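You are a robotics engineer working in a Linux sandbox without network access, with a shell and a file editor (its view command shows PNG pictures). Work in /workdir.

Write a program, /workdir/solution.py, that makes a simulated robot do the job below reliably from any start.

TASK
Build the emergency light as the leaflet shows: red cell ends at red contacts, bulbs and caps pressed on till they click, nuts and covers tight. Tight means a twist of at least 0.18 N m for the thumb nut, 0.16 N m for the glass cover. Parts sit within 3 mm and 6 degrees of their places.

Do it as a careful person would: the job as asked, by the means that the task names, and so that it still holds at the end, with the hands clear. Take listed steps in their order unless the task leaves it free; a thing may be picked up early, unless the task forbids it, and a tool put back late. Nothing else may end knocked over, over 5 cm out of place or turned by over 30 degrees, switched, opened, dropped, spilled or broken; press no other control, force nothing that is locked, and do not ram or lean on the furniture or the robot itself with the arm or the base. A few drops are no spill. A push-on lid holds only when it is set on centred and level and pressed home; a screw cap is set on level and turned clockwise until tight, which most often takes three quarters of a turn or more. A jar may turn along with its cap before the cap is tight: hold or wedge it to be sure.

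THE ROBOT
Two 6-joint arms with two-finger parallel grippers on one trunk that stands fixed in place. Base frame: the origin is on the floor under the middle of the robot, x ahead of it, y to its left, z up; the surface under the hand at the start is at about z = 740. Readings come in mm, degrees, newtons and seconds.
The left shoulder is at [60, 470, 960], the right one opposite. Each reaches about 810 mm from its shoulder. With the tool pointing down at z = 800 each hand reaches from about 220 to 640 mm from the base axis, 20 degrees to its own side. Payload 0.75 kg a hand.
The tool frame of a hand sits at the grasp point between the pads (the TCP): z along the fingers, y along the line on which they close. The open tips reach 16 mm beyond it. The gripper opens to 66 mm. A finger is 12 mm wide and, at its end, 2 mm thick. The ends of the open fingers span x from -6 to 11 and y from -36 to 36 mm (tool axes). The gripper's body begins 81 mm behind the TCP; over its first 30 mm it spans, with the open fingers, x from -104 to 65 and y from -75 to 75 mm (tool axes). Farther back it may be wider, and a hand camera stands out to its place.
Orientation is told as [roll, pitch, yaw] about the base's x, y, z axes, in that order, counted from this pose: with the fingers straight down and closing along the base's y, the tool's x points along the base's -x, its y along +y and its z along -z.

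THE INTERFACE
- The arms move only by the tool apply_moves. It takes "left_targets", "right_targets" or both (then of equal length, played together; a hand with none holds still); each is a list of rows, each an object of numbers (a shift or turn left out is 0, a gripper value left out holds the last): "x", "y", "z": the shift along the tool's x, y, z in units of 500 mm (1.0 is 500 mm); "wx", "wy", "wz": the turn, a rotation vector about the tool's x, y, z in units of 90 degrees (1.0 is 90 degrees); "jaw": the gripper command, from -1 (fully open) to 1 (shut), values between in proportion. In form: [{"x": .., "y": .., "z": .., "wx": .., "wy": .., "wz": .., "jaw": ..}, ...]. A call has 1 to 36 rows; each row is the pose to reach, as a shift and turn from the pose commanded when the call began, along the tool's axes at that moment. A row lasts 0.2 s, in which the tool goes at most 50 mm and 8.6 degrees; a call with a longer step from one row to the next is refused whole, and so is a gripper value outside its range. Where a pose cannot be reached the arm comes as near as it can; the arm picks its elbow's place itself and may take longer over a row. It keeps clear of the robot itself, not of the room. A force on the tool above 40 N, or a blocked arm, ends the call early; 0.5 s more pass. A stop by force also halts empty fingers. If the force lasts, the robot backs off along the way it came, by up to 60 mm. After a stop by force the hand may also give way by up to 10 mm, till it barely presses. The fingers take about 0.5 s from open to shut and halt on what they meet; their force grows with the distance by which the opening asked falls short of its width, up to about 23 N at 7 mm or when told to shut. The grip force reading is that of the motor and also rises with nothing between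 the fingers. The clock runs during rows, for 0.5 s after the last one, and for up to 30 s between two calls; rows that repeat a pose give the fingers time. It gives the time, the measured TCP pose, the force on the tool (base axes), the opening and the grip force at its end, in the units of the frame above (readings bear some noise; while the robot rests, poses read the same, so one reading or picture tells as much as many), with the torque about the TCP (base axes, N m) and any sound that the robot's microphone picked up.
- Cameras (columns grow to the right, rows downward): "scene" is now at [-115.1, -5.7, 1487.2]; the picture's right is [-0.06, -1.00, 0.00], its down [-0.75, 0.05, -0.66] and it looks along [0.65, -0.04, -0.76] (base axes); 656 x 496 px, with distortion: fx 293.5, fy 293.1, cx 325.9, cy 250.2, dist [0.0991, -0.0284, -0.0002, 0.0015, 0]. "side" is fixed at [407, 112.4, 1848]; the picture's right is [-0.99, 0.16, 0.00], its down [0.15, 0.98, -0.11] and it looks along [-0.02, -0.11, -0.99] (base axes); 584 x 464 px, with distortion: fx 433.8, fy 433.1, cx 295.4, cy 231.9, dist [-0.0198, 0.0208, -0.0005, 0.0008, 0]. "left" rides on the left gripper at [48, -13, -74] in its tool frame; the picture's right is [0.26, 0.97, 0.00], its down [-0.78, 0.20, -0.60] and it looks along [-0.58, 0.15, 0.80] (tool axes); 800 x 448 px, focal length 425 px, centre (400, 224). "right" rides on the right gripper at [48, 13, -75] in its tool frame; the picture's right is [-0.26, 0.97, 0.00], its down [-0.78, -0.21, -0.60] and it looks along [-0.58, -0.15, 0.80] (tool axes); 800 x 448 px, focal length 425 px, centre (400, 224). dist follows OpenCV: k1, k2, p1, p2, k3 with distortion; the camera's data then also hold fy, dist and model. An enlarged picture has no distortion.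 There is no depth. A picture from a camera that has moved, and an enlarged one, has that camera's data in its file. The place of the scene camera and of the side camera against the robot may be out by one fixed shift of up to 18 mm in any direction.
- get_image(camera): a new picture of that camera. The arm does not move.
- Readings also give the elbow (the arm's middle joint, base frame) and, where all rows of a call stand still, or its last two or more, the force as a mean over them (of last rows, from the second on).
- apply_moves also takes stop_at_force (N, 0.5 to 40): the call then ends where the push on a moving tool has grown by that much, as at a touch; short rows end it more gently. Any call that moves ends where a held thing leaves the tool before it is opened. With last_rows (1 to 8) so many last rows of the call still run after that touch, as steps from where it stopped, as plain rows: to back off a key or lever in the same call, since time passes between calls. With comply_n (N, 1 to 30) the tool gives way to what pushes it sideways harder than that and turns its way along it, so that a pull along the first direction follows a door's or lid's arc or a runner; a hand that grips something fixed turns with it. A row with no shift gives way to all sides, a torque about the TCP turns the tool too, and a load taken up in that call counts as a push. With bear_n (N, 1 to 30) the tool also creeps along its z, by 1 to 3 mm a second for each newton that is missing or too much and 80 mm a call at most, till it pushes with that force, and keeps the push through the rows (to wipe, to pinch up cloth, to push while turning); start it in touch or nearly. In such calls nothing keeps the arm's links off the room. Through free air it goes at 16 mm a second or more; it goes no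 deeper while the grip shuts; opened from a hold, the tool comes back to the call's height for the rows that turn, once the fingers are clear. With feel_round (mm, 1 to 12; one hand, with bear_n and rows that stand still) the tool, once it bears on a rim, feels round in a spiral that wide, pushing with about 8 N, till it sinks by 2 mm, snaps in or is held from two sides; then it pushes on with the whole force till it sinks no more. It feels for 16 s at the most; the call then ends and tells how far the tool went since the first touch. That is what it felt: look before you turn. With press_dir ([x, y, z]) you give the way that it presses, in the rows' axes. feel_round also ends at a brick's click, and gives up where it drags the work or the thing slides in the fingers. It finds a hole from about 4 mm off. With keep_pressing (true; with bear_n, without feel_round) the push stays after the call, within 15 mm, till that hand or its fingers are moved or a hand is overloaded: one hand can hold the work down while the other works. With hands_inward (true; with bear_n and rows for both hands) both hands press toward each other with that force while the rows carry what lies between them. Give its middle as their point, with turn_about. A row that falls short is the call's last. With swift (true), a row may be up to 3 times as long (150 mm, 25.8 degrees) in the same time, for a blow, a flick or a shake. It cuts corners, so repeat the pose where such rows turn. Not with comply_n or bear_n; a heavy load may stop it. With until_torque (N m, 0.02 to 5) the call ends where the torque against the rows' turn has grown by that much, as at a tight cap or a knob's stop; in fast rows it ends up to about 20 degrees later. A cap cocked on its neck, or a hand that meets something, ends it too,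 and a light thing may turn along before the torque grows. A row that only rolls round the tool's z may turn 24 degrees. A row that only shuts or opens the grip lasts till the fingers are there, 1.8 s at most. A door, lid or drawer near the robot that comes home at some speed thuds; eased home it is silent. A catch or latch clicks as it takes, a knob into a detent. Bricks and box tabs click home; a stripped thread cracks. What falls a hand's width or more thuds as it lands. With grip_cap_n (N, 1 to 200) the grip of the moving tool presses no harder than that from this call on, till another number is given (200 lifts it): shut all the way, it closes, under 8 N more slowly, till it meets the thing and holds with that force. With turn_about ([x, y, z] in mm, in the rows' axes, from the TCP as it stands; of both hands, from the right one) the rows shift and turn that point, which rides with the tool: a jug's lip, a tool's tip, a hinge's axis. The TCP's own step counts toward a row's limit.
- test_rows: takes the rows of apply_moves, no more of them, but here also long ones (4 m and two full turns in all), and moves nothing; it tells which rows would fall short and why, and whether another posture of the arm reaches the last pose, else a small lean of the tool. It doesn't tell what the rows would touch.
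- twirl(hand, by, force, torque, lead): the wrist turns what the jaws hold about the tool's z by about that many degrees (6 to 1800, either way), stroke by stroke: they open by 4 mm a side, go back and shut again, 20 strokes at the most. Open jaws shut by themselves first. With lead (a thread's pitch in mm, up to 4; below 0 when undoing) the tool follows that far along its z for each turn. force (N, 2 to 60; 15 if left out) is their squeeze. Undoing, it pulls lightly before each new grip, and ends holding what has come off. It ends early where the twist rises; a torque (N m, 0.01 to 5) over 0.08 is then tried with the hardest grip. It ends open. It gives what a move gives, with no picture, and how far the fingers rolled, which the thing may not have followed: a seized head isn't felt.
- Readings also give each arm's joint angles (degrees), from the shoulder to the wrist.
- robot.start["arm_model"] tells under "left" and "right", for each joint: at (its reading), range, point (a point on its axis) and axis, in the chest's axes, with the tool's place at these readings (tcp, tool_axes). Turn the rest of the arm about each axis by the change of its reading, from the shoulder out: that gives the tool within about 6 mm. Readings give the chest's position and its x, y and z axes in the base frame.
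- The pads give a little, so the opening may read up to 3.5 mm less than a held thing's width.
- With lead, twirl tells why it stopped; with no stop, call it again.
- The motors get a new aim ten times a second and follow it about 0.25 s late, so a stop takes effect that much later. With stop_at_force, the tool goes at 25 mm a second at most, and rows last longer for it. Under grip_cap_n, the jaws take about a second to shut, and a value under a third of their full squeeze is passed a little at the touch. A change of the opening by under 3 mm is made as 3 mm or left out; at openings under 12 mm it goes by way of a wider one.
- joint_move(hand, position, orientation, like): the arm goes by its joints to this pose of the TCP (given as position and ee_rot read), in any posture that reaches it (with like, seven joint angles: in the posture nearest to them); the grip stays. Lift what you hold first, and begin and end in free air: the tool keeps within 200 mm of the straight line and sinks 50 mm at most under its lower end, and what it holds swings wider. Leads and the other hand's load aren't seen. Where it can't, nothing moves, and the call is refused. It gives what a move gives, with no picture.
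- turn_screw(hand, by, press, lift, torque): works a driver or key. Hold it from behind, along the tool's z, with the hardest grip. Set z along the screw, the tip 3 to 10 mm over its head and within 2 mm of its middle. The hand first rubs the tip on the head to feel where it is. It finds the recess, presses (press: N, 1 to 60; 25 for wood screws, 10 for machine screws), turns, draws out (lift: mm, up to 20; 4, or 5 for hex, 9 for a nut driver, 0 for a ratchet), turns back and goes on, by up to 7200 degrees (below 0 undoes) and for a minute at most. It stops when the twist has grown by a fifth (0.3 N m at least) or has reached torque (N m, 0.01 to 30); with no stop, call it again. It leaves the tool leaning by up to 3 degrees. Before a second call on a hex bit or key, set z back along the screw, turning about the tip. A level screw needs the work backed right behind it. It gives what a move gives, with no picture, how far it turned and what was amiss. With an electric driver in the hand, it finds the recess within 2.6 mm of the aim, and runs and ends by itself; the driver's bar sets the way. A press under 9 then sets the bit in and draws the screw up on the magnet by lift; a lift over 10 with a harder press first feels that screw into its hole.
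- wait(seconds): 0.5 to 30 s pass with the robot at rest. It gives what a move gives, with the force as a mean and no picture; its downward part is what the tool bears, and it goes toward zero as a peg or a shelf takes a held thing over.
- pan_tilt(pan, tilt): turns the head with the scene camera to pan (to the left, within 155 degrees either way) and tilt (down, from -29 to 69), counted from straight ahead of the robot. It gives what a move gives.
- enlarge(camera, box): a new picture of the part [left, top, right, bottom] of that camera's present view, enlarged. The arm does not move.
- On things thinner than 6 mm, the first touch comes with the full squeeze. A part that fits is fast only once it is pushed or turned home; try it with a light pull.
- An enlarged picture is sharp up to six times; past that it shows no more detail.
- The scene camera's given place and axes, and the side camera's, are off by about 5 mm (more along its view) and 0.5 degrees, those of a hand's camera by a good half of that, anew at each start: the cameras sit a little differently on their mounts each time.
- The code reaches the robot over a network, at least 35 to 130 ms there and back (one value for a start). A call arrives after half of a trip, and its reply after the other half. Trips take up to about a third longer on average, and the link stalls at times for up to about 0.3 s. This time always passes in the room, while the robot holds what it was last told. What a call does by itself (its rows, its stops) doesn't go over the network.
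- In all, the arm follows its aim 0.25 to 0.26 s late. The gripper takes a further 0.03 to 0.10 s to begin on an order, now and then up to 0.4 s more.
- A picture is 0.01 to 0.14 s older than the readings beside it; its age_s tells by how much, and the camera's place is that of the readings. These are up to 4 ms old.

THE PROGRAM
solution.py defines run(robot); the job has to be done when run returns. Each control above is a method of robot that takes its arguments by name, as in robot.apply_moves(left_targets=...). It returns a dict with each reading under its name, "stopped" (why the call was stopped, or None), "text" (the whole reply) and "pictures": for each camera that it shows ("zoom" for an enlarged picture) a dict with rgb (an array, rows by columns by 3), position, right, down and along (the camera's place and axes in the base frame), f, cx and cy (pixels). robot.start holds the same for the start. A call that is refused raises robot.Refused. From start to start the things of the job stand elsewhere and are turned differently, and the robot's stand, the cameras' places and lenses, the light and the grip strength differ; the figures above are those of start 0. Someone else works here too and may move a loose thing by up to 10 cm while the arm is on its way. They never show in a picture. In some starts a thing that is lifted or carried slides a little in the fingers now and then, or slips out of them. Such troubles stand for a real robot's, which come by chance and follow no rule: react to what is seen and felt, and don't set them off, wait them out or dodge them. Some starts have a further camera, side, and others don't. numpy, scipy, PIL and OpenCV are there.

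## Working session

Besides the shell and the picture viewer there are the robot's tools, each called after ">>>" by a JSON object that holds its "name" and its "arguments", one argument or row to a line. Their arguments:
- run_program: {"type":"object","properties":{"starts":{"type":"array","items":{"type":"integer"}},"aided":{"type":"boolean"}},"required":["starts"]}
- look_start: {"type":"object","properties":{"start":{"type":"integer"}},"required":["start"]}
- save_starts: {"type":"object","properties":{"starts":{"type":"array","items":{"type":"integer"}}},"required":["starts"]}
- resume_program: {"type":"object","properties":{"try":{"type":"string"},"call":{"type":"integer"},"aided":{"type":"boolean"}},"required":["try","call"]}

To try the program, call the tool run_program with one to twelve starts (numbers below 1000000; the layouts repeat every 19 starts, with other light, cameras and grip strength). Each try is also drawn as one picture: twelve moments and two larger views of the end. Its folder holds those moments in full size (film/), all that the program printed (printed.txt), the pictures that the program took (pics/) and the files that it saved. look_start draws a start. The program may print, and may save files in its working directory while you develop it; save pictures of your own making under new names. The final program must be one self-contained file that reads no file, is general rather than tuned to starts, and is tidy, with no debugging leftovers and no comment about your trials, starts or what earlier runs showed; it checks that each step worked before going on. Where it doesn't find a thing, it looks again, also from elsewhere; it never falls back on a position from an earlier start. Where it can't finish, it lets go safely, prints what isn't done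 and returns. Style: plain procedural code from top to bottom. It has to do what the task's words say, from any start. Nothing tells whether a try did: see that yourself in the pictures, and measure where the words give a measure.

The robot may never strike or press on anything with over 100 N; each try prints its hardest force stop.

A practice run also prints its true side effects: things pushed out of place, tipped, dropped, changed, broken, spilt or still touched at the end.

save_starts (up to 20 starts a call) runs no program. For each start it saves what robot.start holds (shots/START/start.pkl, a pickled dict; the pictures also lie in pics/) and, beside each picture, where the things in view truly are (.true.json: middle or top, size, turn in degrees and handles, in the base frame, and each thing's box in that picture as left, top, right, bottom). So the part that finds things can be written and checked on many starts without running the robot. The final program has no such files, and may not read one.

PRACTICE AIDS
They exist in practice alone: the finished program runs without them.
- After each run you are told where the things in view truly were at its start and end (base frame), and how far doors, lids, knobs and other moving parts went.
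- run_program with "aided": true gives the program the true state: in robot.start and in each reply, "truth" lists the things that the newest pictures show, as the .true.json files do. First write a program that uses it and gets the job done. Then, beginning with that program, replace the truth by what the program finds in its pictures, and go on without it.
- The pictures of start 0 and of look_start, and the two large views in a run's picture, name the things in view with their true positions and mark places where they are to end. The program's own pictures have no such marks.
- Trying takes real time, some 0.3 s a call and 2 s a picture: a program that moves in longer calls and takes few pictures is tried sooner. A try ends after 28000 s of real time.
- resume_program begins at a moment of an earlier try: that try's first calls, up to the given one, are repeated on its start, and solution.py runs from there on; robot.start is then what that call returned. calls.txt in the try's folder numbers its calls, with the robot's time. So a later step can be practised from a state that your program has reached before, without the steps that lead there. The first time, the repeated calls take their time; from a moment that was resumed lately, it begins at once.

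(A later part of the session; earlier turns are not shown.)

```bash
cd /workdir; cat dev/p2_vision.py dev/p3_shapes.py
```

```text
# ---------------------------------------------------------------- fitting shapes to pictures

# Materials, with their usual colours on a face that looks up and on one that looks sideways.
TABLE, ORANGE, FLOOR, BLACK, RED, GREEN, BLUE, STEEL, BRASS, WHITE, YELLOW, GLASS, MIRROR, SHADE, HIDDEN = range(15)
COLOURS = np.array([
    [(75, 130, 175), (60, 105, 145)], [(225, 165, 55), (150, 98, 30)], [(175, 175, 172), (120, 120, 118)],
    [(42, 42, 42), (24, 24, 26)], [(205, 48, 42), (150, 32, 28)], [(50, 160, 65), (35, 115, 45)],
    [(48, 72, 175), (22, 38, 105)], [(200, 200, 205), (120, 115, 110)], [(225, 185, 70), (105, 95, 30)],
    [(215, 215, 210), (150, 152, 152)], [(215, 195, 50), (150, 135, 35)], [(75, 88, 85), (60, 70, 68)],
    [(70, 115, 160), (70, 115, 160)], [(40, 50, 60), (40, 55, 72)], [(30, 30, 30), (30, 30, 30)]], np.float32)


def box(material, x, y, z0, z1, half_x, half_y):
    return (0, x, y, z0, z1, half_x, half_y, material)


def tube(material, x, y, z0, z1, outer, inner=0.0):
    return (1, x, y, z0, z1, outer, inner, material)


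def features(rgb):
    """Brightness and two hues, such that exposure shifts only the first."""
    c = np.log(np.asarray(rgb, np.float32) + 14)
    return np.stack([c.mean(-1) * 0.8, c[..., 0] - c[..., 1], c[..., 1] - c[..., 2]], -1)


def table_gain(rgb):
    """How bright a picture is, and how it is tinged, judged by the blue table top."""
    small = rgb[::4, ::4].reshape(-1, 3).astype(float) + 1
    red, green, blue = small.T
    table = small[(blue > 70) & (blue > 1.12 * green) & (green > 1.2 * red) & (blue < 1.75 * green) & (green < 2.6 * red)]
    if len(table) < 150:
        return np.ones(3)
    gain = np.median(table[table[:, 1] >= np.percentile(table[:, 1], 30)], 0) / COLOURS[TABLE, 0]
    return gain[1] * (gain / gain[1]) ** 0.5


def make_view(rgb, T, f, centre, gain=None):
    """A picture with its camera and the tints that the materials have in its light."""
    gain = table_gain(rgb) if gain is None else gain
    return dict(T=T, f=f, c=np.array(centre, float), rgb=rgb, tint=features(rgb), gain=gain,
                tints=features(np.minimum(COLOURS * gain, 252)), blind=[], margin=5)


def project(view, points):
    local = carry(inverse(view['T']), points)
    return local[..., :2] / np.maximum(local[..., 2:], 1.0) * view['f'] + view['c']


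def rays(view, pixels):
    flat = (np.asarray(pixels, float) - view['c']) / view['f']
    return np.concatenate([flat, np.ones(flat.shape[:-1] + (1,))], -1) @ view['T'][:3, :3].T


def on_level(view, pixels, z):
    """The points at height z that the pixels show."""
    D, eye = rays(view, pixels), view['T'][:3, 3]
    return eye + D * (z - eye[2]) / np.minimum(D[..., 2:], -0.05)


def cast(view, things, pixels):
    """What the given pixels show of things = [(solids, pose)]: depth, material, side face or not, thing."""
    D0 = rays(view, pixels)
    depth = np.full(len(D0), np.inf)
    material, side, owner = np.full(len(D0), TABLE), np.zeros(len(D0), int), np.full(len(D0), -1)
    for number, (solids, T) in enumerate(things):
        eye, D = carry(inverse(T), view['T'][:3, 3]), D0 @ T[:3, :3] + 1e-12
        flat = D[:, 0] ** 2 + D[:, 1] ** 2
        for is_round, x, y, z0, z1, a, b, stuff in solids:
            ox, oy = eye[0] - x, eye[1] - y
            ta, tb = (z0 - eye[2]) / D[:, 2], (z1 - eye[2]) / D[:, 2]
            cap_in, cap_out = np.minimum(ta, tb), np.maximum(ta, tb)
            if is_round:
                mid = -(ox * D[:, 0] + oy * D[:, 1]) / flat
                miss = ox * ox + oy * oy - mid * mid * flat
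                half = np.sqrt(np.maximum(a * a - miss, 0) / flat)
                wall_in, wall_out = mid - half, mid + half
            else:
                cx, cy = -ox / D[:, 0], -oy / D[:, 1]
                hx, hy = a / np.abs(D[:, 0]), b / np.abs(D[:, 1])
                wall_in, wall_out = np.maximum(cx - hx, cy - hy), np.minimum(cx + hx, cy + hy)
            t, out = np.maximum(cap_in, wall_in), np.minimum(cap_out, wall_out)
            if is_round and b > 0:
                half = np.sqrt(np.maximum(b * b - miss, 0) / flat)
                t = np.where(np.abs(t - mid) < half, mid + half, t)
            hit = (t < out) & (t > 0) & (t < depth)
            depth[hit], material[hit], owner[hit] = t[hit], int(stuff), number
            side[hit] = t[hit] > cap_in[hit]
    for hull in view['blind']:
        edge = np.roll(hull, -1, 0) - hull
        offset = pixels[:, None, :] - hull
        inside = (edge[:, 0] * offset[..., 1] - edge[:, 1] * offset[..., 0] > -view['margin'] * np.linalg.norm(edge, axis=1)).all(1)
        material[inside] = HIDDEN
    height, width = view['tint'].shape[:2]
    material[(pixels < 2).any(1) | (pixels[:, 0] > width - 3) | (pixels[:, 1] > height - 3)] = HIDDEN
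    return depth, material, side, owner


def outline(solids, eye, step):
    """Points on the edges and round silhouettes of the solids, with their tangents."""
    points, tangents, recipe = [], [], []
    def line(a, b, k):
        a, b = np.array(a, float), np.array(b, float)
        n = int(np.linalg.norm(b - a) / step + 0.6)
        if n:
            points.append(a + np.outer((np.arange(n) + 0.5) / n, b - a))
            tangents.append(np.tile((b - a) / np.linalg.norm(b - a), (n, 1)))
            recipe.append(np.full(n, k))
    for k, (is_round, x, y, z0, z1, a, b, _) in enumerate(solids):
        levels = (z0, z1) if z1 - z0 > 0.3 else (z1,)
        if is_round:
            for radius in (a, b) if b > 0 else (a,):
                n = max(10, int(6.3 * radius / step))
                c, s = np.cos(np.arange(n) * 2 * np.pi / n), np.sin(np.arange(n) * 2 * np.pi / n)
                for z in levels:
                    points.append(np.c_[x + radius * c, y + radius * s, np.full(n, z)])
                    tangents.append(np.c_[-s, c, np.zeros(n)])
                    recipe.append(np.full(n, k))
            away = np.hypot(eye[0] - x, eye[1] - y)
            for sign in (-1, 1) if away > a else ():
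                angle = np.arctan2(eye[1] - y, eye[0] - x) + sign * np.arccos(a / away)
                px, py = x + a * np.cos(angle), y + a * np.sin(angle)
                line((px, py, z0), (px, py, z1), k)
        else:
            corners = [(x - a, y - b), (x + a, y - b), (x + a, y + b), (x - a, y + b)]
            for first, second in zip(corners, corners[1:] + corners[:1]):
                line(first + (z0,), first + (z1,), k)
                for z in levels:
                    line(first + (z,), second + (z,), k)
    return np.concatenate(points), np.concatenate(tangents), np.concatenate(recipe)


def visible_edges(view, solids, T, others, spacing=6.0):
    """The edge points of a thing that the view shows, their normals in the picture and the colours on their two sides."""
    eye = carry(inverse(T), view['T'][:3, 3])
    points, tangents, recipe = outline(solids, eye, spacing * np.linalg.norm(eye) / view['f'])
    pixels = project(view, carry(T, points))
    keep = ((pixels > 0) & (pixels < view['tint'].shape[1::-1])).all(1)
    points, tangents, pixels, recipe = points[keep], tangents[keep], pixels[keep], recipe[keep]
    along = project(view, carry(T, points + 0.1 * tangents)) - pixels
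    normals = along[:, ::-1] * (1, -1) / (np.linalg.norm(along, axis=1)[:, None] + 1e-9)
    probes = np.concatenate([pixels + d * normals for d in (-0.15, 0.15, -2.0, 2.0)])
    depth, material, side, _ = (a.reshape(4, -1) for a in cast(view, [(solids, T)] + list(others), probes))
    own = carry(inverse(view['T']), carry(T, points))[:, 2]
    slack = 1.0 + 3.5 * solids[recipe, 0] * np.abs(tangents[:, 2])
    keep = (np.abs(depth[:2] - own).min(0) < slack) & (depth[:2].min(0) > own - slack) & (material != HIDDEN).all(0)
    keep &= (material[0] != material[1]) & (material[:2] == material[2:]).all(0)
    keep &= np.linalg.norm(along, axis=1) > 0.03 * view['f'] / own
    return points[keep], normals[keep], view['tints'][material[2], side[2]][keep], view['tints'][material[3], side[3]][keep], recipe[keep]


def sample(image, pixels):
    return cv2.remap(image, pixels.astype(np.float32), None, cv2.INTER_LINEAR, borderMode=cv2.BORDER_REPLICATE)


def edge_strength(before, after, tint_a, tint_b):
    """From 0 to 1: how much the colours on two sides of a place look like the edge between two tints.

    Shadows and glints upset brightness, so a clear change of hue counts by itself too.
    """
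    best = 0
    for weight in np.float32([(1, 1, 1), (0.12, 1, 1)]):
        wanted, step = (tint_b - tint_a) * weight, (after - before) * weight
        size = np.maximum(np.linalg.norm(wanted, axis=-1), 0.25)
        rise = np.maximum((step * wanted).sum(-1), 0) / size
        best = np.maximum(best, np.tanh(rise / size * 1.6) * (rise / (np.linalg.norm(step, axis=-1) + 0.03)) ** 2)
    stray = (((before - tint_a) * (0.5, 1, 1)) ** 2 + ((after - tint_b) * (0.5, 1, 1)) ** 2).sum(-1)
    return best * np.exp(-stray * 0.9)


def find_edges(view, pixels, normals, tint_a, tint_b, reach):
    """Looks across each expected edge for the real one; gives its offset in pixels and its strength."""
    offsets = np.arange(-reach - 3, reach + 3.1, 0.5)
    along = normals[:, None, ::-1] * (1, -1)
    line = pixels[:, None] + normals[:, None] * offsets[:, None]
    strip = sum(sample(view['rgb'], line + d * along).astype(np.float32) for d in (-1.2, 0, 1.2)) / 3
    tint = features(strip)
    strength = edge_strength(tint[:, :-8], tint[:, 8:], tint_a[:, None], tint_b[:, None])
    slope = np.linalg.norm(strip[:, 6:-2] - strip[:, 2:-6], axis=-1)
    offsets = offsets[4:-4]
    peak = (slope[:, 1:-1] >= slope[:, :-2]) & (slope[:, 1:-1] > slope[:, 2:])
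    score = peak * strength[:, 1:-1] * np.exp(-0.5 * (offsets[1:-1] / (1.3 * reach)) ** 2)
    row, best = np.arange(len(pixels)), score.argmax(1) + 1
    low, top, high = slope[row, best - 1], slope[row, best], slope[row, best + 1]
    shift = np.clip(0.5 * (high - low) / np.maximum(2 * top - low - high, 1e-6), -0.5, 0.5)
    return offsets[best] + 0.5 * shift, strength[row, best] * peak[row, best - 1]


def shift_search(view, solids, T, others, reach, stride, most=200):
    """Slides the expected edges over the picture, up to reach pixels; gives the best match and the pose for it."""
    points, normals, tint_a, tint_b, _ = visible_edges(view, solids, T, others, 4.0)
    if len(points) < 8:
        return 0.0, T
    pick = np.linspace(0, len(points) - 1, min(len(points), most)).astype(int)
    pixels, gap = project(view, carry(T, points[pick])), normals[pick] * (0.8 + 0.6 * stride)
    line = np.arange(-reach, reach + 0.1, stride)
    shifts = np.stack(np.meshgrid(line, line), -1).reshape(-1, 1, 2)
    before, after = sample(view['tint'], pixels - gap + shifts), sample(view['tint'], pixels + gap + shifts)
    score = edge_strength(before, after, tint_a[pick], tint_b[pick]).mean(1)
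    middle = carry(T, points[pick].mean(0))
    moved = on_level(view, project(view, middle) + shifts[score.argmax(), 0], middle[2])
    return float(score.max()), shifted(T, moved - middle)


def fit(views, solids, T, others=(), spread=(20, 20, 20, 5, 5, 5), reaches=(12, 6, 3), prior=None, spacing=5.0):
    """Moves a shape till its edges lie on those in the views; gives the pose, the share of edges found and how well they fix it."""
    prior, spread = T if prior is None else prior, np.array(spread, float)
    for reach in reaches:
        found = []
        for view in views:
            points, normals, tint_a, tint_b, _ = visible_edges(view, solids, T, others, spacing)
            if len(points):
                pixels = project(view, carry(T, points))
                offset, strength = find_edges(view, pixels, normals, tint_a, tint_b, reach)
                found.append((view, points, normals, (pixels * normals).sum(1) + offset, strength))
        if sum(len(f[1]) for f in found) < 12:
            return prior, 0.0, np.zeros((6, 6))
        strength = np.concatenate([f[4] for f in found])

        def misfit(pose):
            return np.concatenate([(project(v, carry(pose, p)) * n).sum(1) - at for v, p, n, at, _ in found])
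        for scale in np.geomspace(reach * 0.6, max(0.7, reach * 0.15), 5):
            miss = misfit(T)
            J = np.stack([(misfit(nudged(T, 0.01 * e)) - miss) / 0.01 for e in np.eye(6)], 1)
            weight = strength / (1 + (miss / scale) ** 2) ** 2 / (3 * scale) ** 2
            firmness = J.T * weight @ J
            T = nudged(T, -np.linalg.solve(firmness + np.diag(spread ** -2), J.T * weight @ miss + gap_between(T, prior) / spread ** 2))
    return T, float(np.sum((np.abs(misfit(T)) < 1.5) & (strength > 0.15)) / (len(strength) + 4)), firmness


# ---------------------------------------------------------------- the things of the job, in mm

FLOOR_Z, WALL_Z, STUD_X, LAMP_X, PEG_Y, PLATE_Z, BLOCK_Z = 12.6, 44.0, 130.0, 62.0, 16.0, 4.0, 19.9
CELL_X = (-86.0, -53.0, -20.0, 13.0)
POCKETS = {'surge module': (83.0, 28.0, 11.6, 14.6), 'mains terminal': (83.0, -26.0, 11.6, 18.6), 'charger module': (46.0, 0.0, 9.6, 35.6)}
ALONG_X = frame(turn(y=90), (0, 0, 9))


def housing_shape():
    solids = [box(FLOOR, 0, 0, 4.5, FLOOR_Z, 111, 56)]
    for s in (-1, 1):
        solids += [box(ORANGE, 0, 58 * s, 4, WALL_Z, 115, 2), box(ORANGE, 113 * s, 0, 4, WALL_Z, 2, 60),
                   box(ORANGE, 122.5 * s, 0, 30.5, WALL_Z, 7.5, 12), tube(ORANGE, STUD_X * s, 0, 30.5, WALL_Z, 12),
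                   tube(STEEL, STUD_X * s, 0, WALL_Z, 59.8, 3)]
        for i, x in enumerate(CELL_X):
            solids.append(box(RED if (s > 0) == (i % 2 == 0) else BLACK, x, 36.27 * s, FLOOR_Z, FLOOR_Z + 14.4, 7.56, 2.65))
            solids += [box(BLACK, x + side, 22 * s, FLOOR_Z, FLOOR_Z + 8.7, 1.25, 2.7) for side in (-10.9, 10.9)]
        for x, y, a, b in POCKETS.values():
            solids += [box(BLACK, x + (a + 0.87) * s, y, FLOOR_Z, FLOOR_Z + 4.05, 0.87, b + 1.73),
                       box(BLACK, x, y + (b + 0.87) * s, FLOOR_Z, FLOOR_Z + 4.05, a + 1.73, 0.87)]
    return solids


def plate_shape():
    solids = [box(ORANGE, 0, 0, 0, PLATE_Z, 115, 60), box(ORANGE, 0, 0, PLATE_Z, BLOCK_Z, 12, 28), box(RED, 0, -42, PLATE_Z, PLATE_Z + 0.1, 14.7, 5.7)]
    for s in (-1, 1):
        solids += [box(ORANGE, 120.6 * s, 0, 0, PLATE_Z, 5.6, 12), tube(ORANGE, STUD_X * s, 0, 0, PLATE_Z, 12, 3.7),
                   box(ORANGE, 128.1 * s, 7.9, 0, PLATE_Z, 1.9, 4.1), box(ORANGE, 128.1 * s, -7.9, 0, PLATE_Z, 1.9, 4.1),
                   tube(ORANGE, LAMP_X * s, 0, PLATE_Z, 13.9, 23.5, 21.2), tube(STEEL, LAMP_X * s, 0, 13.9, 14, 23.5, 21.2),
                   tube(WHITE, LAMP_X * s, 0, PLATE_Z, 11.5, 6.1), tube(STEEL, 0, PEG_Y * s, BLOCK_Z, 26, 3.1),
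                   tube(GREEN if s > 0 else RED, 0, PEG_Y * s, BLOCK_Z, BLOCK_Z + 0.1, 10.2)]
    return solids


def part(solids, half, height, keys, count, fold, model=np.eye(4), rough=None):
    """Half sizes and height as it stands, telling materials, how many there are, and after how many degrees it looks the same."""
    return dict(solids=np.array(solids, float), rough=np.array(rough or solids, float), half=half, height=height, keys=keys, count=count, fold=fold, model=model)


KINDS = {
    'housing': part(housing_shape(), (142, 60), 44, [ORANGE, FLOOR], 1, 360),
    'front plate': part(plate_shape(), (142, 60), 20, [ORANGE], 1, 360),
    'cell': part([tube(TABLE, 0, 0, -32.4, -32.3, 8.9), tube(GREEN, 0, 0, -32.3, 20.6, 9), tube(RED, 0, 0, 20.6, 32.3, 9)],
                 (32.5, 9), 18, [GREEN], 4, 360, ALONG_X),
    'charger module': part([box(BLACK, 0, 0, 0, 27.3, 8.95, 34.95)], (9, 35), 28, [BLACK], 1, 180),
    'surge module': part([box(BLUE, 0, 0, 0, 23.7, 10.9, 13.9)], (11, 14), 24, [BLUE], 1, 180),
    'mains terminal': part([box(WHITE, 0, 0, 0, 17.9, 10.9, 17.9)] + [tube(BRASS, x, y, 17.9, 18.6, 3.2) for x in (-5, 5) for y in (-11, 0, 11)],
                           (11, 18), 18, [WHITE], 1, 180),
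    'thumb nut': part([tube(BRASS, 0, 0, 11, 23.7, 12.3, 3.5), tube(BLACK, 0, 0, 11, 23, 3.5), tube(BRASS, 0, 0, 2.5, 11, 7.3), tube(BRASS, 0, 0, 0, 2.5, 9)],
                      (12.5, 12.5), 24, [BRASS], 2, 0),
    'green cap': part([tube(GREEN, 0, 0, 0, 14, 7), tube(GREEN, 0, 0, 14, 16.5, 5.5), tube(GREEN, 0, 0, 16.5, 18, 3.3)], (7, 7), 18, [GREEN], 1, 0),
    'red cap': part([tube(RED, 0, 0, 0, 14, 9), tube(RED, 0, 0, 14, 16, 7.5)], (9, 9), 16, [RED], 1, 0),
    'bulb': part([tube(WHITE, 0, 0, 0, 25.8, 14.85), tube(YELLOW, 0, 0, 25.8, 25.9, 8.25)], (15, 15), 26, [WHITE, YELLOW], 2, 0),
    'reflector': part([tube(MIRROR, 0, 0, 0, 33.9, 20.5, 19.6), tube(SHADE, 0, 0, 0, 33.9, 19.6, 18.65), tube(STEEL, 0, 0, 33.9, 34, 20.5, 18.65)],
                      (20.5, 20.5), 34, [SHADE, BLACK], 2, 0, rough=[tube(TABLE, 0, 0, 0, 33.9, 19.4), tube(SHADE, 0, 0, 33.9, 34, 19.4)]),
    'glass cover': part([tube(BLACK, 0, 0, 0, 20, 27.7), tube(BLACK, 0, 0, 20, 39.9, 28.1), tube(GLASS, 0, 0, 39.9, 40, 23.6)],
                        (28.5, 28.5), 40, [BLACK, GLASS], 2, 0)}

# A finger as two convex pieces: the blade and the knuckle, with y counted from its gripping face.
FINGER = (np.array([(x, y, 16) for x in (-3.3, 8.5) for y in (0, 2)] + [(x, y, -55) for x in (-16.5, 26) for y in (0.5, 27)], float),
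          np.array([(23, 3, -38.5), (23, 15, -38.5), (34, 3, -58), (34, 48, -58), (-10, 3, -55), (-10, 34, -55)], float))


def finger_outlines(view, T, gap):
    return [cv2.convexHull(project(view, carry(T, (piece + (0, gap / 2, 0)) * (1, s, 1))).astype(np.float32))[:, 0]
            for piece in FINGER for s in (-1, 1)]
```

```bash
cd /workdir; cat dev/p4_find.py dev/p5_room.py
```

```text
# ---------------------------------------------------------------- finding things

PLATFORM_X, PLATFORM_Z = 172.0, 833.0


def plan_view(views, low, high):
    """The views of one camera as one picture that looks straight down, with a pixel for each millimetre of the table."""
    eye = views[0]['T'][:3, 3]
    T, f = frame(np.diag([1.0, -1.0, -1.0]), eye), eye[2] - TABLE_Z
    nearest = max(low[0], eye[0] + (PLATFORM_X + 3 - eye[0]) * f / max(eye[2] - PLATFORM_Z, 1) if eye[0] < PLATFORM_X else PLATFORM_X)
    x, y = np.meshgrid(np.arange(int(min(nearest, high[0] - 40)), int(high[0])), np.arange(int(high[1]), int(low[1]), -1))
    ground = np.stack([x, y, np.full(x.shape, TABLE_Z)], -1)
    rgb, seen = np.zeros(x.shape + (3,), np.uint8), np.zeros(x.shape, bool)
    gain = np.median([view['gain'] for view in views], 0)
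    for view in views:
        clear = np.ones(view['rgb'].shape[:2], np.uint8)
        for hull in view['blind']:
            cv2.fillConvexPoly(clear, hull.astype(np.int32), 0)
        pixels = project(view, ground).astype(np.float32)
        inside = cv2.remap(cv2.erode(clear, np.ones((9, 9)), borderValue=0), pixels, None, cv2.INTER_NEAREST) > 0
        rgb[inside & ~seen] = sample(cv2.blur(view['rgb'], (2, 2) if view['f'] > 1.8 * f else (1, 1)), pixels)[inside & ~seen]
        seen |= inside
    plan = make_view(rgb, T, f, (eye[0] - x[0, 0], y[0, 0] - eye[1]), gain=gain)
    return dict(plan, seen=seen, rough=True)


def likeness(plan, materials):
    """From 0 to 1 for each pixel: how much it looks like one of the materials."""
    best = 0
    for tint in plan['tints'][list(materials)].reshape(-1, 3):
        off = cv2.transform((plan['tint'] - tint) ** 2, np.float32([[1 / 0.4 ** 2, 1 / 0.22 ** 2, 1 / 0.22 ** 2]]))
        best = np.maximum(best, 1 / (1 + off * off / 4))
    return best * plan['seen']


def bare_table(plan):
    """The pixels that show the table top, in light or in shade."""
    off = plan['tint'] - plan['tints'][TABLE, 0]
    return plan['seen'] & (off[..., 0] > -0.75) & (off[..., 0] < 0.35) & (np.abs(off[..., 1]) < 0.2) & (np.abs(off[..., 2]) < 0.15)


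def body(thing, rough=False):
    kind = KINDS[thing['kind']]
    return kind['rough' if rough else 'solids'], thing['pose'] @ kind['model']


def reach_of(thing):
    return float(np.hypot(*KINDS[thing['kind']]['half'])) if KINDS[thing['kind']]['fold'] else KINDS[thing['kind']]['half'][0]


def neighbours(thing, things):
    """The shapes of the things that are near enough to hide this one or to lie behind it."""
    return [body(other) for other in things if other is not thing
            and np.linalg.norm(other['pose'][:2, 3] - thing['pose'][:2, 3]) < reach_of(other) + reach_of(thing) + 45]


def refit(views, thing, things, spread, reaches, **options):
    """Fits a thing to the views; gives its pose and the share of its edges that were found."""
    T, quality, _ = fit(views, *body(thing, 'rough' in views[0]), neighbours(thing, things), spread, reaches, **options)
    return T @ inverse(KINDS[thing['kind']]['model']), quality


def covered(plan, things):
    """The pixels that the things take up."""
    mask = np.zeros(plan['seen'].shape, np.uint8)
    for thing in things:
        (a, b), height = KINDS[thing['kind']]['half'], KINDS[thing['kind']]['height']
        hulls = [[(x, y, z) for x in (-a, a) for y in (-b, b) for z in (0, height)]]
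        if a > 100:
            hulls = [[(x, y, z) for x in (-c, c) for y in (-d, d) for z in (0, height)] for c, d in ((115, 60), (142, 12))]
        elif not KINDS[thing['kind']]['fold']:
            hulls = [[(a * np.cos(t), a * np.sin(t), z) for t in np.arange(0, 6.3, 0.5) for z in (0, height)]]
        for hull in hulls:
            cv2.fillConvexPoly(mask, cv2.convexHull(project(plan, carry(thing['pose'], hull)).round().astype(np.int32)), 1)
    return mask > 0


def detect(plan, name, known):
    """Candidates of one kind in a plan view, best first: patches of its colours whose edges fit its shape."""
    kind = KINDS[name]
    narrow, wide, large = min(kind['half']), max(kind['half']), max(kind['half']) > 100
    bare = bare_table(plan)
    own = likeness(plan, kind['keys']) * ~bare * (cv2.dilate(covered(plan, known).astype(np.uint8), np.ones((3, 3))) == 0)
    spot = min(0.55 * narrow + 0.15 * wide, 35)
    density, surround = (cv2.GaussianBlur(own.astype(np.float32), (0, 0), width, borderType=cv2.BORDER_CONSTANT) for width in (spot, min(2.5 * spot, 80)))
    table = cv2.blur(bare.astype(np.float32), (int(2.6 * wide + 30),) * 2)
    promise = (density - 0.8 * surround) * np.minimum(table + 0.1, 0.6)
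    peaks = (promise >= cv2.dilate(promise, np.ones((int(1.5 * narrow) | 1,) * 2))) & (density > 0.15) & (table > 0.12)
    rows, columns = np.nonzero(peaks)
    order = np.argsort(-promise[peaks])[:3 if large else kind['count'] + 5]
    foot = TABLE_Z + {'front plate': 12, 'cell': 2}.get(name, 0)
    found = []
    for pixel in np.c_[columns, rows][order]:
        x, y, _ = on_level(plan, pixel, foot + (1.0 if name == 'reflector' else 0.6) * kind['height'])
        guesses = [dict(kind=name, pose=level(x, y, foot, yaw)) for yaw in np.arange(0, kind['fold'] or 1, 10 if large else 15)]
        others = neighbours(guesses[0], known)
        tries = [shift_search(plan, *body(guess, True), others, *((72, 6.0, 140) if large else (12 + 0.25 * wide, 2.0, 70))) for guess in guesses]
        fits = []
        for _, T in sorted(tries, key=lambda t: -t[0])[:4 if large else 2]:
            thing = dict(kind=name, pose=T @ inverse(kind['model']))
            thing['pose'], thing['score'] = refit([plan], thing, known, (30, 30, 30, 0.3, 0.3, 8) if large else (9, 9, 3, 0.3, 0.3, 8),
                                                  (10, 7, 5, 3) if large else (4, 3), spacing=4.0 if large else 2.5)
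            fits.append(thing)
        found.append(max(fits, key=lambda thing: thing['score']))
    return sorted(found, key=lambda thing: -thing['score'])


def overlap(thing, other):
    """Whether two things would stand in each other."""
    for a, b in ((thing, other), (other, thing)):
        inside = np.abs(carry(inverse(b['pose']), a['pose'][:3, 3])[:2]) - KINDS[b['kind']]['half']
        if inside.max() < 0.6 * min(KINDS[a['kind']]['half']) and not (min(KINDS[b['kind']]['half']) > 50 and inside[0] > -25):
            return True
    return False


def recognise(plan, names, known):
    """The things of these kinds that a plan view shows besides the known ones: the surest are taken first."""
    found = []
    for group in [['front plate'], ['housing'], ['glass cover', 'cell', 'bulb', 'mains terminal', 'surge module'],
                  ['charger module', 'thumb nut', 'green cap', 'red cap', 'reflector']]:
        candidates = [thing for name in group if name in names for thing in detect(plan, name, known + found)]
        for thing in sorted(candidates, key=lambda thing: -thing['score']):
            room = KINDS[thing['kind']]['count'] - sum(other['kind'] == thing['kind'] for other in known + found)
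            if room > 0 and thing['score'] > 0.5 and not any(overlap(thing, other) for other in known + found):
                found.append(thing)
    return found


def scene_views():
    """Enlarged pictures of the scene camera that together cover the table."""
    camera = world['robot'].start['pictures']['scene']
    corners = carry(inverse(camera_pose(camera)), [(x, y, TABLE_Z) for x in (175, 500, 830) for y in (-620, 0, 720)])
    lens = np.array([[camera['f'], 0, camera['cx']], [0, camera['f'], camera['cy']], [0, 0, 1]])
    pixels = cv2.projectPoints(corners, np.zeros(3), np.zeros(3), lens, np.array(camera.get('dist', np.zeros(5))))[0][:, 0]
    size = np.array(camera['rgb'].shape[1::-1])
    low, high = np.maximum(pixels.min(0), 0), np.minimum(pixels.max(0), size)
    tiles = np.ceil((high - low) / (0.72 * camera['f'])).astype(int)
    views = []
    for tile in np.ndindex(*tiles):
        corner = low + (high - low) * tile / tiles
        area = np.r_[np.maximum(corner - 3, 0), np.minimum(corner + (high - low) / tiles + 3, size)]
        picture = ask('enlarge', camera='scene', box=area.tolist())['pictures']['zoom']
        views.append(make_view(picture['rgb'], shifted(camera_pose(picture), world['scene_shift']), picture['f'], (picture['cx'] - 0.5, picture['cy'] - 0.5)))
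    return views


def hand_view(hand):
    picture = ask('get_image', camera=hand)['pictures'][hand]
    view = make_view(picture['rgb'], tool(hand) @ camera_mount(hand), picture['f'], (picture['cx'] - 0.5, picture['cy'] - 0.5))
    view['blind'] = finger_outlines(view, tool(hand), opening(hand))
    return view


# ---------------------------------------------------------------- room to move

def things_of(name):
    return [thing for thing in world['things'] if thing['kind'] == name]


def map_room(plan):
    """Notes the heights of what stands on the table besides the things of the job: low racks and stands, tall cards and boxes."""
    other = ~bare_table(plan) & (cv2.dilate(covered(plan, world['things']).astype(np.uint8), np.ones((15, 15))) == 0)
    other = cv2.morphologyEx(other.astype(np.uint8), cv2.MORPH_OPEN, np.ones((5, 5)))
    tall = cv2.morphologyEx(other, cv2.MORPH_OPEN, np.ones((75, 75)))
    tall[:, :max(int(project(plan, (500, 0, TABLE_Z))[0]), 0)] = 0
    slope = np.minimum(30 + 3.0 * cv2.distanceTransform(cv2.dilate(tall, np.ones((25, 25))), cv2.DIST_L2, 3), 300)
    world['room'] = dict(plan=plan, heights=np.where(slope > 30, slope, 5.0 * other))


def room_height(points):
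    room = world['room']
    pixels = project(room['plan'], points * (1, 1, 0) + TABLE_Z * UP)
    columns, rows = np.clip(pixels.round().astype(int), 0, np.array(room['heights'].shape[::-1]) - 1).T
    return np.where(points[:, 0] < PLATFORM_X + 4, PLATFORM_Z, TABLE_Z + room['heights'][rows, columns])


def distance_to(solids, T, points):
    """About how far the nearest of the points is from the solids."""
    local = carry(inverse(T), points)[:, None]
    dx, dy, z = np.abs(local[..., 0] - solids[:, 1]), np.abs(local[..., 1] - solids[:, 2]), local[..., 2]
    radius, a, b = np.hypot(dx, dy), solids[:, 5], solids[:, 6]
    flat = np.where(solids[:, 0], np.maximum(radius - a, np.where(b > 0, b - radius, -99)), np.maximum(dx - a, dy - b))
    return np.maximum(flat, np.maximum(solids[:, 3] - z, z - solids[:, 4])).min()


def clearance(points, ignore=()):
    """How far the points stay from everything on the table, up to 30 mm."""
    least = min((points[:, 2] - room_height(points)).min(), 30)
    for thing in world['things']:
        if not any(thing is other for other in ignore):
            offset = points - thing['pose'][:3, 3]
            near = (np.hypot(offset[:, 0], offset[:, 1]) < reach_of(thing) + 30) & (offset[:, 2] < KINDS[thing['kind']]['height'] + 50)
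            if near.any():
                least = min(least, distance_to(*body(thing), points[near]))
    return least


def finger_skin(gap):
    """Points on the two fingers, in the tool frame."""
    back = np.array([0, 4, 9, 14, 20, 27, 35, 45, 57, 71.0])
    return np.array([((-3.4 - 0.19 * b) * (1 - u) + (8.5 + 0.25 * b) * u, s * (gap / 2 + v * (2 + 0.35 * b)), 16 - b)
                     for b in back for u in (0, 0.5, 1) for v in (0, 1) for s in (-1, 1)])


# The rail of the fingers, the camera, the block behind the hand and the wrist.
BODY_SKIN = np.array([(x, y, z) for xs, ys, zs in (((-22, 22), np.linspace(-76, 76, 9), (-64, -92)), ((38, 52, 66), (-27, 0, 27), (-70, -97)),
                                                   ((-55, -82, -110), (-28, 0, 28), (-101, -140)), ((-38, 38), (-38, 38), (-130, -190)))
                      for x in xs for y in ys for z in zs], float)


def hand_clearance(T, gap, ignore=()):
    """The room round the fingers; the body of the hand has to have 6 mm more."""
    return min(clearance(carry(T, finger_skin(gap)), ignore), clearance(carry(T, BODY_SKIN)) - 6)


def way_clearance(hand, poses):
    """The least room that the hand and what it holds have on the way through the poses."""
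    stops = [joints(hand)] + [joints_for(hand, T) for T in poses]
    held, least = arms[hand].get('held'), 30
    for first, last in zip(stops, stops[1:]):
        count = rows_needed(hand, first, last, 25) + 1
        for i in range(1, count + 1):
            T = true_pose(hand, first + (last - first) * i / count)
            least = min(least, hand_clearance(T, opening(hand), [held]))
            if held:
                least = min(least, clearance(carry(T @ arms[hand]['grip'], foot_of(held)), [held]))
    return least


def foot_of(thing):
    """Points round the foot of a thing, in its own frame."""
    kind = KINDS[thing['kind']]
    a, b = kind['half']
    if not kind['fold']:
        return np.array([(a * np.cos(t), a * np.sin(t), 0) for t in np.linspace(0, 2 * np.pi, 13)] + [(0, 0, 0)])
    points = np.array([(x, y, 0) for x in np.linspace(-a, a, int(a / 5) + 2) for y in np.linspace(-b, b, int(b / 5) + 2)])
    return points[(np.abs(points[:, 0]) < 118) | (np.abs(points[:, 1]) < 15)]


def within_reach(hand, T):
    """The pose, or the nearest one towards the shoulder that the hand can reach."""
    inward = (SHOULDER[hand] - T[:3, 3]) * (1, 1, 0)
    poses = (shifted(T, inward / np.linalg.norm(inward) * step) for step in range(0, 200, 5))
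    return next((pose for pose in poses if reachable(hand, pose)), T)


def go(hand, T, gap=None):
    """Brings the hand through free air to a pose: directly, or else higher and nearer to the robot."""
    start = tool(hand)
    middle = true_pose(hand, (joints(hand) + joints_for(hand, T)) / 2)
    detours = [[]] + [[shifted(pose, (min(-back, 0) * (pose[0, 3] > 400), 0, rise)) for pose in poses]
                      for rise, back in ((35, 0), (70, 0), (70, 70), (120, 130)) for poses in ([middle], [start, T], [start, middle, T])]
    best, route = -np.inf, [T]
    for detour in detours:
        poses = [within_reach(hand, pose) for pose in detour] + [T]
        room = way_clearance(hand, poses)
        if room > best + 3:
            best, route = room, poses
        if best > 14:
            break
    note('route', len(route), best) if len(route) > 1 or best < 14 else None
    for pose in route:
        travel(hand, pose, gap)


def park(hand):
    """Moves a hand out of the other's way and out of the scene camera's view."""
    T = frame(attitude(30 * SIDE[hand]), (270, 700 * SIDE[hand], 960))
    if np.linalg.norm(tool(hand)[:3, 3] - T[:3, 3]) > 40:
        (go if 'room' in world else travel)(hand, T)
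```

```bash
cd /workdir; cat dev/p6_calib.py dev/p7_plan.py dev/p8_handle.py
```

```text
# ---------------------------------------------------------------- trimming the arms and cameras

TRIM_SPREAD = np.array([1, 1, 1, 3, 3, 3, 5, 5, 5, 3, 3, 3, 0.4, 0.4, 0.4])


def attitude(yaw, tilt=0.0, lean=0.0):
    """Fingers down, then leant about the tool's x, tilted about its y and turned about the vertical."""
    return turn(z=yaw) @ turn(y=tilt) @ turn(x=lean) @ FINGERS_DOWN


def look_pose(hand, point, R, distance):
    """The pose in which the hand's camera has the point just above the middle of its picture."""
    mount = camera_mount(hand)
    return frame(R, point - R @ (mount[:3, :3] @ (0, -0.12 * distance, distance) + mount[:3, 3]))


def varied_looks(hand, points, count):
    """Poses that look at the points with the joints as different as can be."""
    poses = [look_pose(hand, point, attitude(yaw, tilt, lean), distance) for point in points for yaw in range(-180, 180, 30)
             for tilt in (-20, 0, 25) for lean in (-25, 0, 25) for distance in (215, 290)]
    poses = [T for T in poses if T[2, 3] > 865 and T[0, 3] > 260 and reachable(hand, T) and hand_clearance(T, 66) > 20]
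    angles = np.array([joints_for(hand, T) for T in poses]) / (20, 30, 40, 25, 25, 70)
    chosen = [np.linalg.norm(angles - angles.mean(0), axis=1).argmin()]
    while len(chosen) < count:
        chosen.append(np.linalg.norm(angles[:, None] - angles[chosen], axis=2).min(1).argmax())
    return [poses[i] for i in chosen[:1] + sorted(chosen[1:], key=lambda i: angles[i, 5])]


def sight(view, thing, doubt):
    """Fits a large thing freely to one view in which it may be off by so many pixels; gives pose, share of edges and weights."""
    solids, T = body(thing)
    tries = [shift_search(view, solids, nudged(T, (0, 0, 0, 0, 0, yaw)), (), doubt, doubt / 18) for yaw in (-4, 0, 4)]
    T, quality, firmness = fit([view], solids, max(tries, key=lambda t: t[0])[1], (), (30, 30, 30, 6, 6, 6), (16, 12, 8, 5, 3, 3))
    spread = np.linalg.inv(firmness + 1e-4 * np.eye(6)) + np.diag([0.6] * 3 + [0.2] * 3) ** 2
    return T, quality, np.linalg.cholesky(np.linalg.inv(spread)).T


def solve_trims(sightings, landmarks, guesses):
    """Sets the trims of both arms and the places of the landmarks so that all sightings agree; gives each one's misfit."""
    def unpack(values):
        trims = dict(zip(HANDS, values[:30].reshape(2, 15) * TRIM_SPREAD))
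        common = np.r_[values[30:32] * 12, 0, 0, 0, values[32]]
        return trims, [nudged(T, common + (4 * x, 4 * y, 0, 0, 0, yaw)) for T, (x, y, yaw) in zip(guesses, values[33:].reshape(-1, 3))]

    def misfit(values):
        trims, poses = unpack(values)
        return np.concatenate([weights @ gap_between(true_pose(hand, q, trims[hand]) @ camera_mount(hand, trims[hand]) @ seen, poses[number])
                               for hand, q, number, seen, weights in sightings] + [values])
    result = least_squares(misfit, np.zeros(33 + 3 * len(landmarks)), loss='soft_l1', f_scale=2.5, xtol=1e-4)
    trims, poses = unpack(result.x)
    for hand in HANDS:
        arms[hand]['trim'] = trims[hand]
    for thing, T in zip(landmarks, poses):
        thing['pose'] = T
    return np.linalg.norm(result.fun[:6 * len(sightings)].reshape(-1, 6), axis=1)


def calibrate():
    """Each hand looks at the housing and the plate from many sides; that tells where its fingers and camera truly are."""
    landmarks = things_of('housing') + things_of('front plate')
    guesses, sightings = [thing['pose'] for thing in landmarks], []
    for hand in HANDS:
        points = [thing['pose'][:3, 3] + (0, 50 * SIDE[hand], 15) for thing in landmarks]
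        for T in varied_looks(hand, points, 9):
            try:
                go(hand, T)
            except Trouble:
                continue
            view = hand_view(hand)
            known = sum(sighting[0] == hand for sighting in sightings)
            for number, thing in enumerate(landmarks):
                seen, quality, weights = sight(view, thing, 120 if known < 2 else 60)
                note('sight', hand, number, quality, gap_between(seen, thing['pose']))
                if quality > 0.6:
                    sightings.append((hand, joints(hand), number, inverse(view['T']) @ seen, weights))
            if sightings:
                misfits = solve_trims(sightings, landmarks, guesses)
        park(hand)
    if min(sum(sighting[0] == hand for sighting in sightings) for hand in HANDS) < 5:
        raise Trouble('the hands have not seen the housing and the plate well enough')
    note('misfits', misfits, [arms[hand]['trim'] for hand in HANDS])
    solve_trims([sighting for sighting, misfit in zip(sightings, misfits) if misfit < 8], landmarks, guesses)


def table_plan(views):
    return plan_view(views, (170, -560), (860, 700))


def get_bearings():
    """Finds the housing and the plate, trims the arms by them, and then finds the parts."""
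    for hand in HANDS:
        park(hand)
    views = scene_views()
    plan = table_plan(views)
    world['things'] = recognise(plan, ['housing', 'front plate'], [])
    if len(world['things']) < 2:
        raise Trouble('the housing or the front plate is not in sight')
    map_room(plan)
    seen = [thing['pose'][:3, 3] for thing in world['things']]
    for thing in world['things']:
        thing['pose'] = level(*thing['pose'][:2, 3], TABLE_Z + 12 * (thing['kind'] == 'front plate'), heading(thing['pose']))
    calibrate()
    world['scene_shift'] = np.mean([thing['pose'][:3, 3] - place for thing, place in zip(world['things'], seen)], 0)
    plan = table_plan([dict(view, T=shifted(view['T'], world['scene_shift'])) for view in views])
    world['things'] += recognise(plan, KINDS, world['things'])
    map_room(plan)


# ---------------------------------------------------------------- choosing grips

PAD = np.array([2.5, 0.0, 11.0])
GRIP_HEIGHT = {'cell': 9, 'charger module': 16, 'surge module': 14, 'mains terminal': 12, 'thumb nut': 16.5,
               'green cap': 9, 'red cap': 9, 'bulb': 18, 'reflector': 24, 'glass cover': 27, 'front plate': 11}
TWIRLED = ('thumb nut', 'glass cover')


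def grips(name, upright=False):
    """The ways to hold a kind of thing, the most upright first: each with its cost, its width and the tool's pose on the thing."""
    kind = KINDS[name]
    for tilt in [0] if upright else sorted(range(-48, 49, 8), key=abs):
        for yaw in (0, 180, 90, 270) if kind['fold'] else (0,):
            width, R = 2 * ((12, 99) if name == 'front plate' else kind['half'])[yaw % 180 == 0], attitude(yaw, tilt)
            pad = PAD * (0, 1, 1) if upright else PAD
            if width < 60:
                yield dict(cost=(tilt / 20) ** 2 + abs(tilt) / 40, width=width, pose=frame(R, (GRIP_HEIGHT[name] + 0.04 * abs(tilt)) * UP - R @ pad))


def turned(T, yaws):
    return [T @ level(0, 0, 0, yaw) for yaw in yaws]


def alike(name, T):
    """The poses in which a thing looks as it does in this one."""
    return turned(T, range(0, 360, KINDS[name]['fold'] or 15))


def hover_over(T, name):
    """Where the hand looks at a thing before it takes it: with the fingertips clear of its top."""
    back = KINDS[name]['height'] - GRIP_HEIGHT[name] + 28
    return shifted(T, (UP - T[:3, 2]) / (1 - T[2, 2]) * back)


def strain(hand, T):
    """A cost for the posture, which is endless out of reach."""
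    q = joints_for(hand, T)
    return max(q[1] - 58, 0) / 10 + abs(q[3]) / 60 + (q[5] / 150) ** 2 + max(q[4] - 105, 0) / 15 if reachable(hand, T) else np.inf


def best_stance(hand, thing, options, rise):
    """The cheapest of options = [(cost, tool pose, gap)] that the hand can reach, with room for it there and above."""
    best = (np.inf, None, None)
    for cost, T, gap in sorted(((cost + strain(hand, T), T, gap) for cost, T, gap in options), key=lambda option: option[0]):
        if cost >= best[0]:
            break
        above = [shifted(T, rise * UP), hover_over(T, thing['kind'])]
        room = min(hand_clearance(pose, gap, [thing]) for pose in [T, shifted(T, 0.4 * rise * UP)] + above)
        cost += max(8 - room, 0) / 4 + max(strain(hand, pose) for pose in above) / 10
        if room > 0.8 and cost < best[0]:
            best = (cost, T, gap)
    return best


def pick_options(thing, grip):
    """The fingers may close on an oblong thing somewhat askew; they then turn it straight."""
    if not KINDS[thing['kind']]['fold']:
        return [(0, T @ grip['pose'], min(grip['width'] + 14, 66)) for T in alike(thing['kind'], thing['pose'])]
    skews = (0, -15, 15, -30, 30) if thing['kind'] in ('cell', 'charger module') else (0,) if thing['kind'] == 'front plate' else (0, -15, 15)
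    return [(abs(skew) / 7, T @ grip['pose'], grip['width'] + 12 + abs(skew) / 2) for skew, T in zip(skews, turned(thing['pose'], skews))]


def place_options(poses, grip):
    return [(0, T @ grip['pose'], min(grip['width'] + 6, 66)) for T in poses]


def plan_carry(hand, thing, goals, upright=False):
    """The best way for one hand to take a thing and put it in one of the goal poses, or None."""
    best = None
    for grip in grips(thing['kind'], upright):
        if best and best['cost'] <= grip['cost']:
            break
        place_cost, place, _ = best_stance(hand, thing, place_options(goals, grip), 42)
        if place is not None:
            pick_cost, pick, gap = best_stance(hand, thing, pick_options(thing, grip), 42)
            cost = grip['cost'] + pick_cost + place_cost
            if cost < (best['cost'] if best else np.inf):
                best = dict(cost=cost, hand=hand, width=grip['width'], grip=grip['pose'], pick=pick, gap=gap, goal=place @ inverse(grip['pose']))
    return best


def seats(name):
    """The places of a kind of thing, in the housing's frame."""
    top = WALL_Z + PLATE_Z
    if name == 'cell':
        return [level(x, 0, FLOOR_Z, 90 if i % 2 == 0 else -90) for i, x in enumerate(CELL_X)]
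    if name in POCKETS:
        return [level(*POCKETS[name][:2], FLOOR_Z)]
    if name in ('green cap', 'red cap'):
        return [level(0, PEG_Y if name == 'green cap' else -PEG_Y, WALL_Z + BLOCK_Z)]
    if name == 'front plate':
        return [level(0, 0, WALL_Z)]
    return [level((STUD_X if name == 'thumb nut' else LAMP_X) * side, 0, top) for side in (-1, 1)]


# ---------------------------------------------------------------- taking and placing

def levelled(T, z=None):
    return level(T[0, 3], T[1, 3], T[2, 3] if z is None else z, heading(T))


def locate(view, thing, doubt):
    """Fits a thing that stands within so many millimetres of its noted place; gives its pose and the share of edges found."""
    kind, others = KINDS[thing['kind']], neighbours(thing, world['things'])
    reach = doubt * view['f'] / np.linalg.norm(thing['pose'][:3, 3] - view['T'][:3, 3])
    yaws = (0,) if not kind['fold'] else (-7, 0, 7, 180) if thing['kind'] == 'cell' else (-4, 0, 4)
    tries = [shift_search(view, kind['solids'], T @ kind['model'], others, reach, reach / 16) for T in turned(thing['pose'], yaws)]
    T, quality, _ = fit([view], kind['solids'], max(tries, key=lambda t: t[0])[1], others, (8, 8, 3 if thing['kind'] == 'cell' else 0.7, 0.5, 0.5, 8), (12, 8, 5, 3))
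    return T @ inverse(kind['model']), quality


def check_grip(hand, view):
    """Fits the held thing to a view of the hand's camera, and notes how it sits in the fingers."""
    arm = arms[hand]
    thing, kind = arm['held'], KINDS[arm['held']['kind']]
    thing['pose'] = tool(hand) @ arm['grip']
    pose, quality = refit([view], thing, world['things'], (2, 2, 1, 1.5, 1.5, 1.5), (14, 9, 5, 3))
    note('in hand', quality, gap_between(inverse(tool(hand)) @ pose, arm['grip']))
    if quality > 0.4:
        thing['pose'], arm['grip'] = pose, inverse(tool(hand)) @ pose
    return quality


def take(thing, plan):
    hand, name = plan['hand'], thing['kind']
    on_thing = inverse(thing['pose']) @ plan['pick']
    go(hand, hover_over(plan['pick'], name), min(plan['gap'] + 20, 66))
    pose, quality = locate(hand_view(hand), thing, 18)
    note('hover', name, quality, gap_between(pose, thing['pose']))
    if quality < 0.5:
        raise Trouble(f'the {name} is not where it was')
    thing['pose'] = levelled(pose)
    T = thing['pose'] @ on_thing
    above = shifted(T, (KINDS[name]['height'] - GRIP_HEIGHT[name] + 12) * UP)
    slide(hand, above, plan['gap'])
    settle(hand, above, 2.0, 2)
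    note('above', gap_between(tool(hand), above))
    slide(hand, T)
    note('down', gap_between(tool(hand), T))
    settle(hand, T, 1.6, 3)
    note('settled', gap_between(tool(hand), T))
    set_jaws(hand, 0)
    note('closed', opening(hand), plan['width'], gap_between(tool(hand), T), world['reading'][hand + '_gripper_force'])
    grip = inverse(plan['grip'])
    miss = (inverse(tool(hand)) @ T)[:3, 3]
    arms[hand].update(held=thing, grip=shifted(grip, miss * (1, 0, 1)))
    slide(hand, shifted(tool(hand), 42 * UP))
    note('lifted', opening(hand), world['reading']['stopped'])
    check_grip(hand, hand_view(hand))


def move_work(T):
    """Notes a new pose of the housing, and of all that sits in it."""
    for thing in world['things']:
        if 'seat' in thing:
            thing['pose'] = T @ thing['seat']


def check_work(view):
    """Fits the housing, or the plate once it covers the housing, to a hand's view."""
    support = [thing for thing in things_of('housing') + things_of('front plate') if 'seat' in thing][-1]
    prior = levelled(support['pose'], TABLE_Z + support['seat'][2, 3])
    pose, quality = refit([view], support, world['things'], (6, 6, 2, 0.6, 0.6, 3), (16, 10, 6, 3), prior=prior)
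    note('work', quality, gap_between(pose, support['pose']))
    if quality > 0.5:
        move_work(pose @ inverse(support['seat']))
    return quality


def held_pose(hand):
    return tool(hand) @ arms[hand]['grip']


def carry_to(hand, goal, **options):
    """A short straight move that brings the held thing to a pose."""
    return slide(hand, goal @ inverse(arms[hand]['grip']), **options)


def look_at_work(hand):
    """One picture tells both where the housing is and how the thing sits in the fingers."""
    view = hand_view(hand)
    arms[hand]['held']['pose'] = held_pose(hand)
    if check_work(view) < 0.5:
        raise Trouble('the housing is not where it was')
    check_grip(hand, view)


def seat_pose(seat, height=0.0):
    return shifted(things_of('housing')[0]['pose'] @ seat, height * UP)


def height_over(hand, seat):
    return held_pose(hand)[2, 3] - seat_pose(seat)[2, 3]


def press(hand, force, rows=3, **options):
    return play(hand, [arms[hand]['aim']] * rows, bear_n=force, press_dir=(-forward(hand, arms[hand]['aim'])[2, :3]).tolist(), **options)
```

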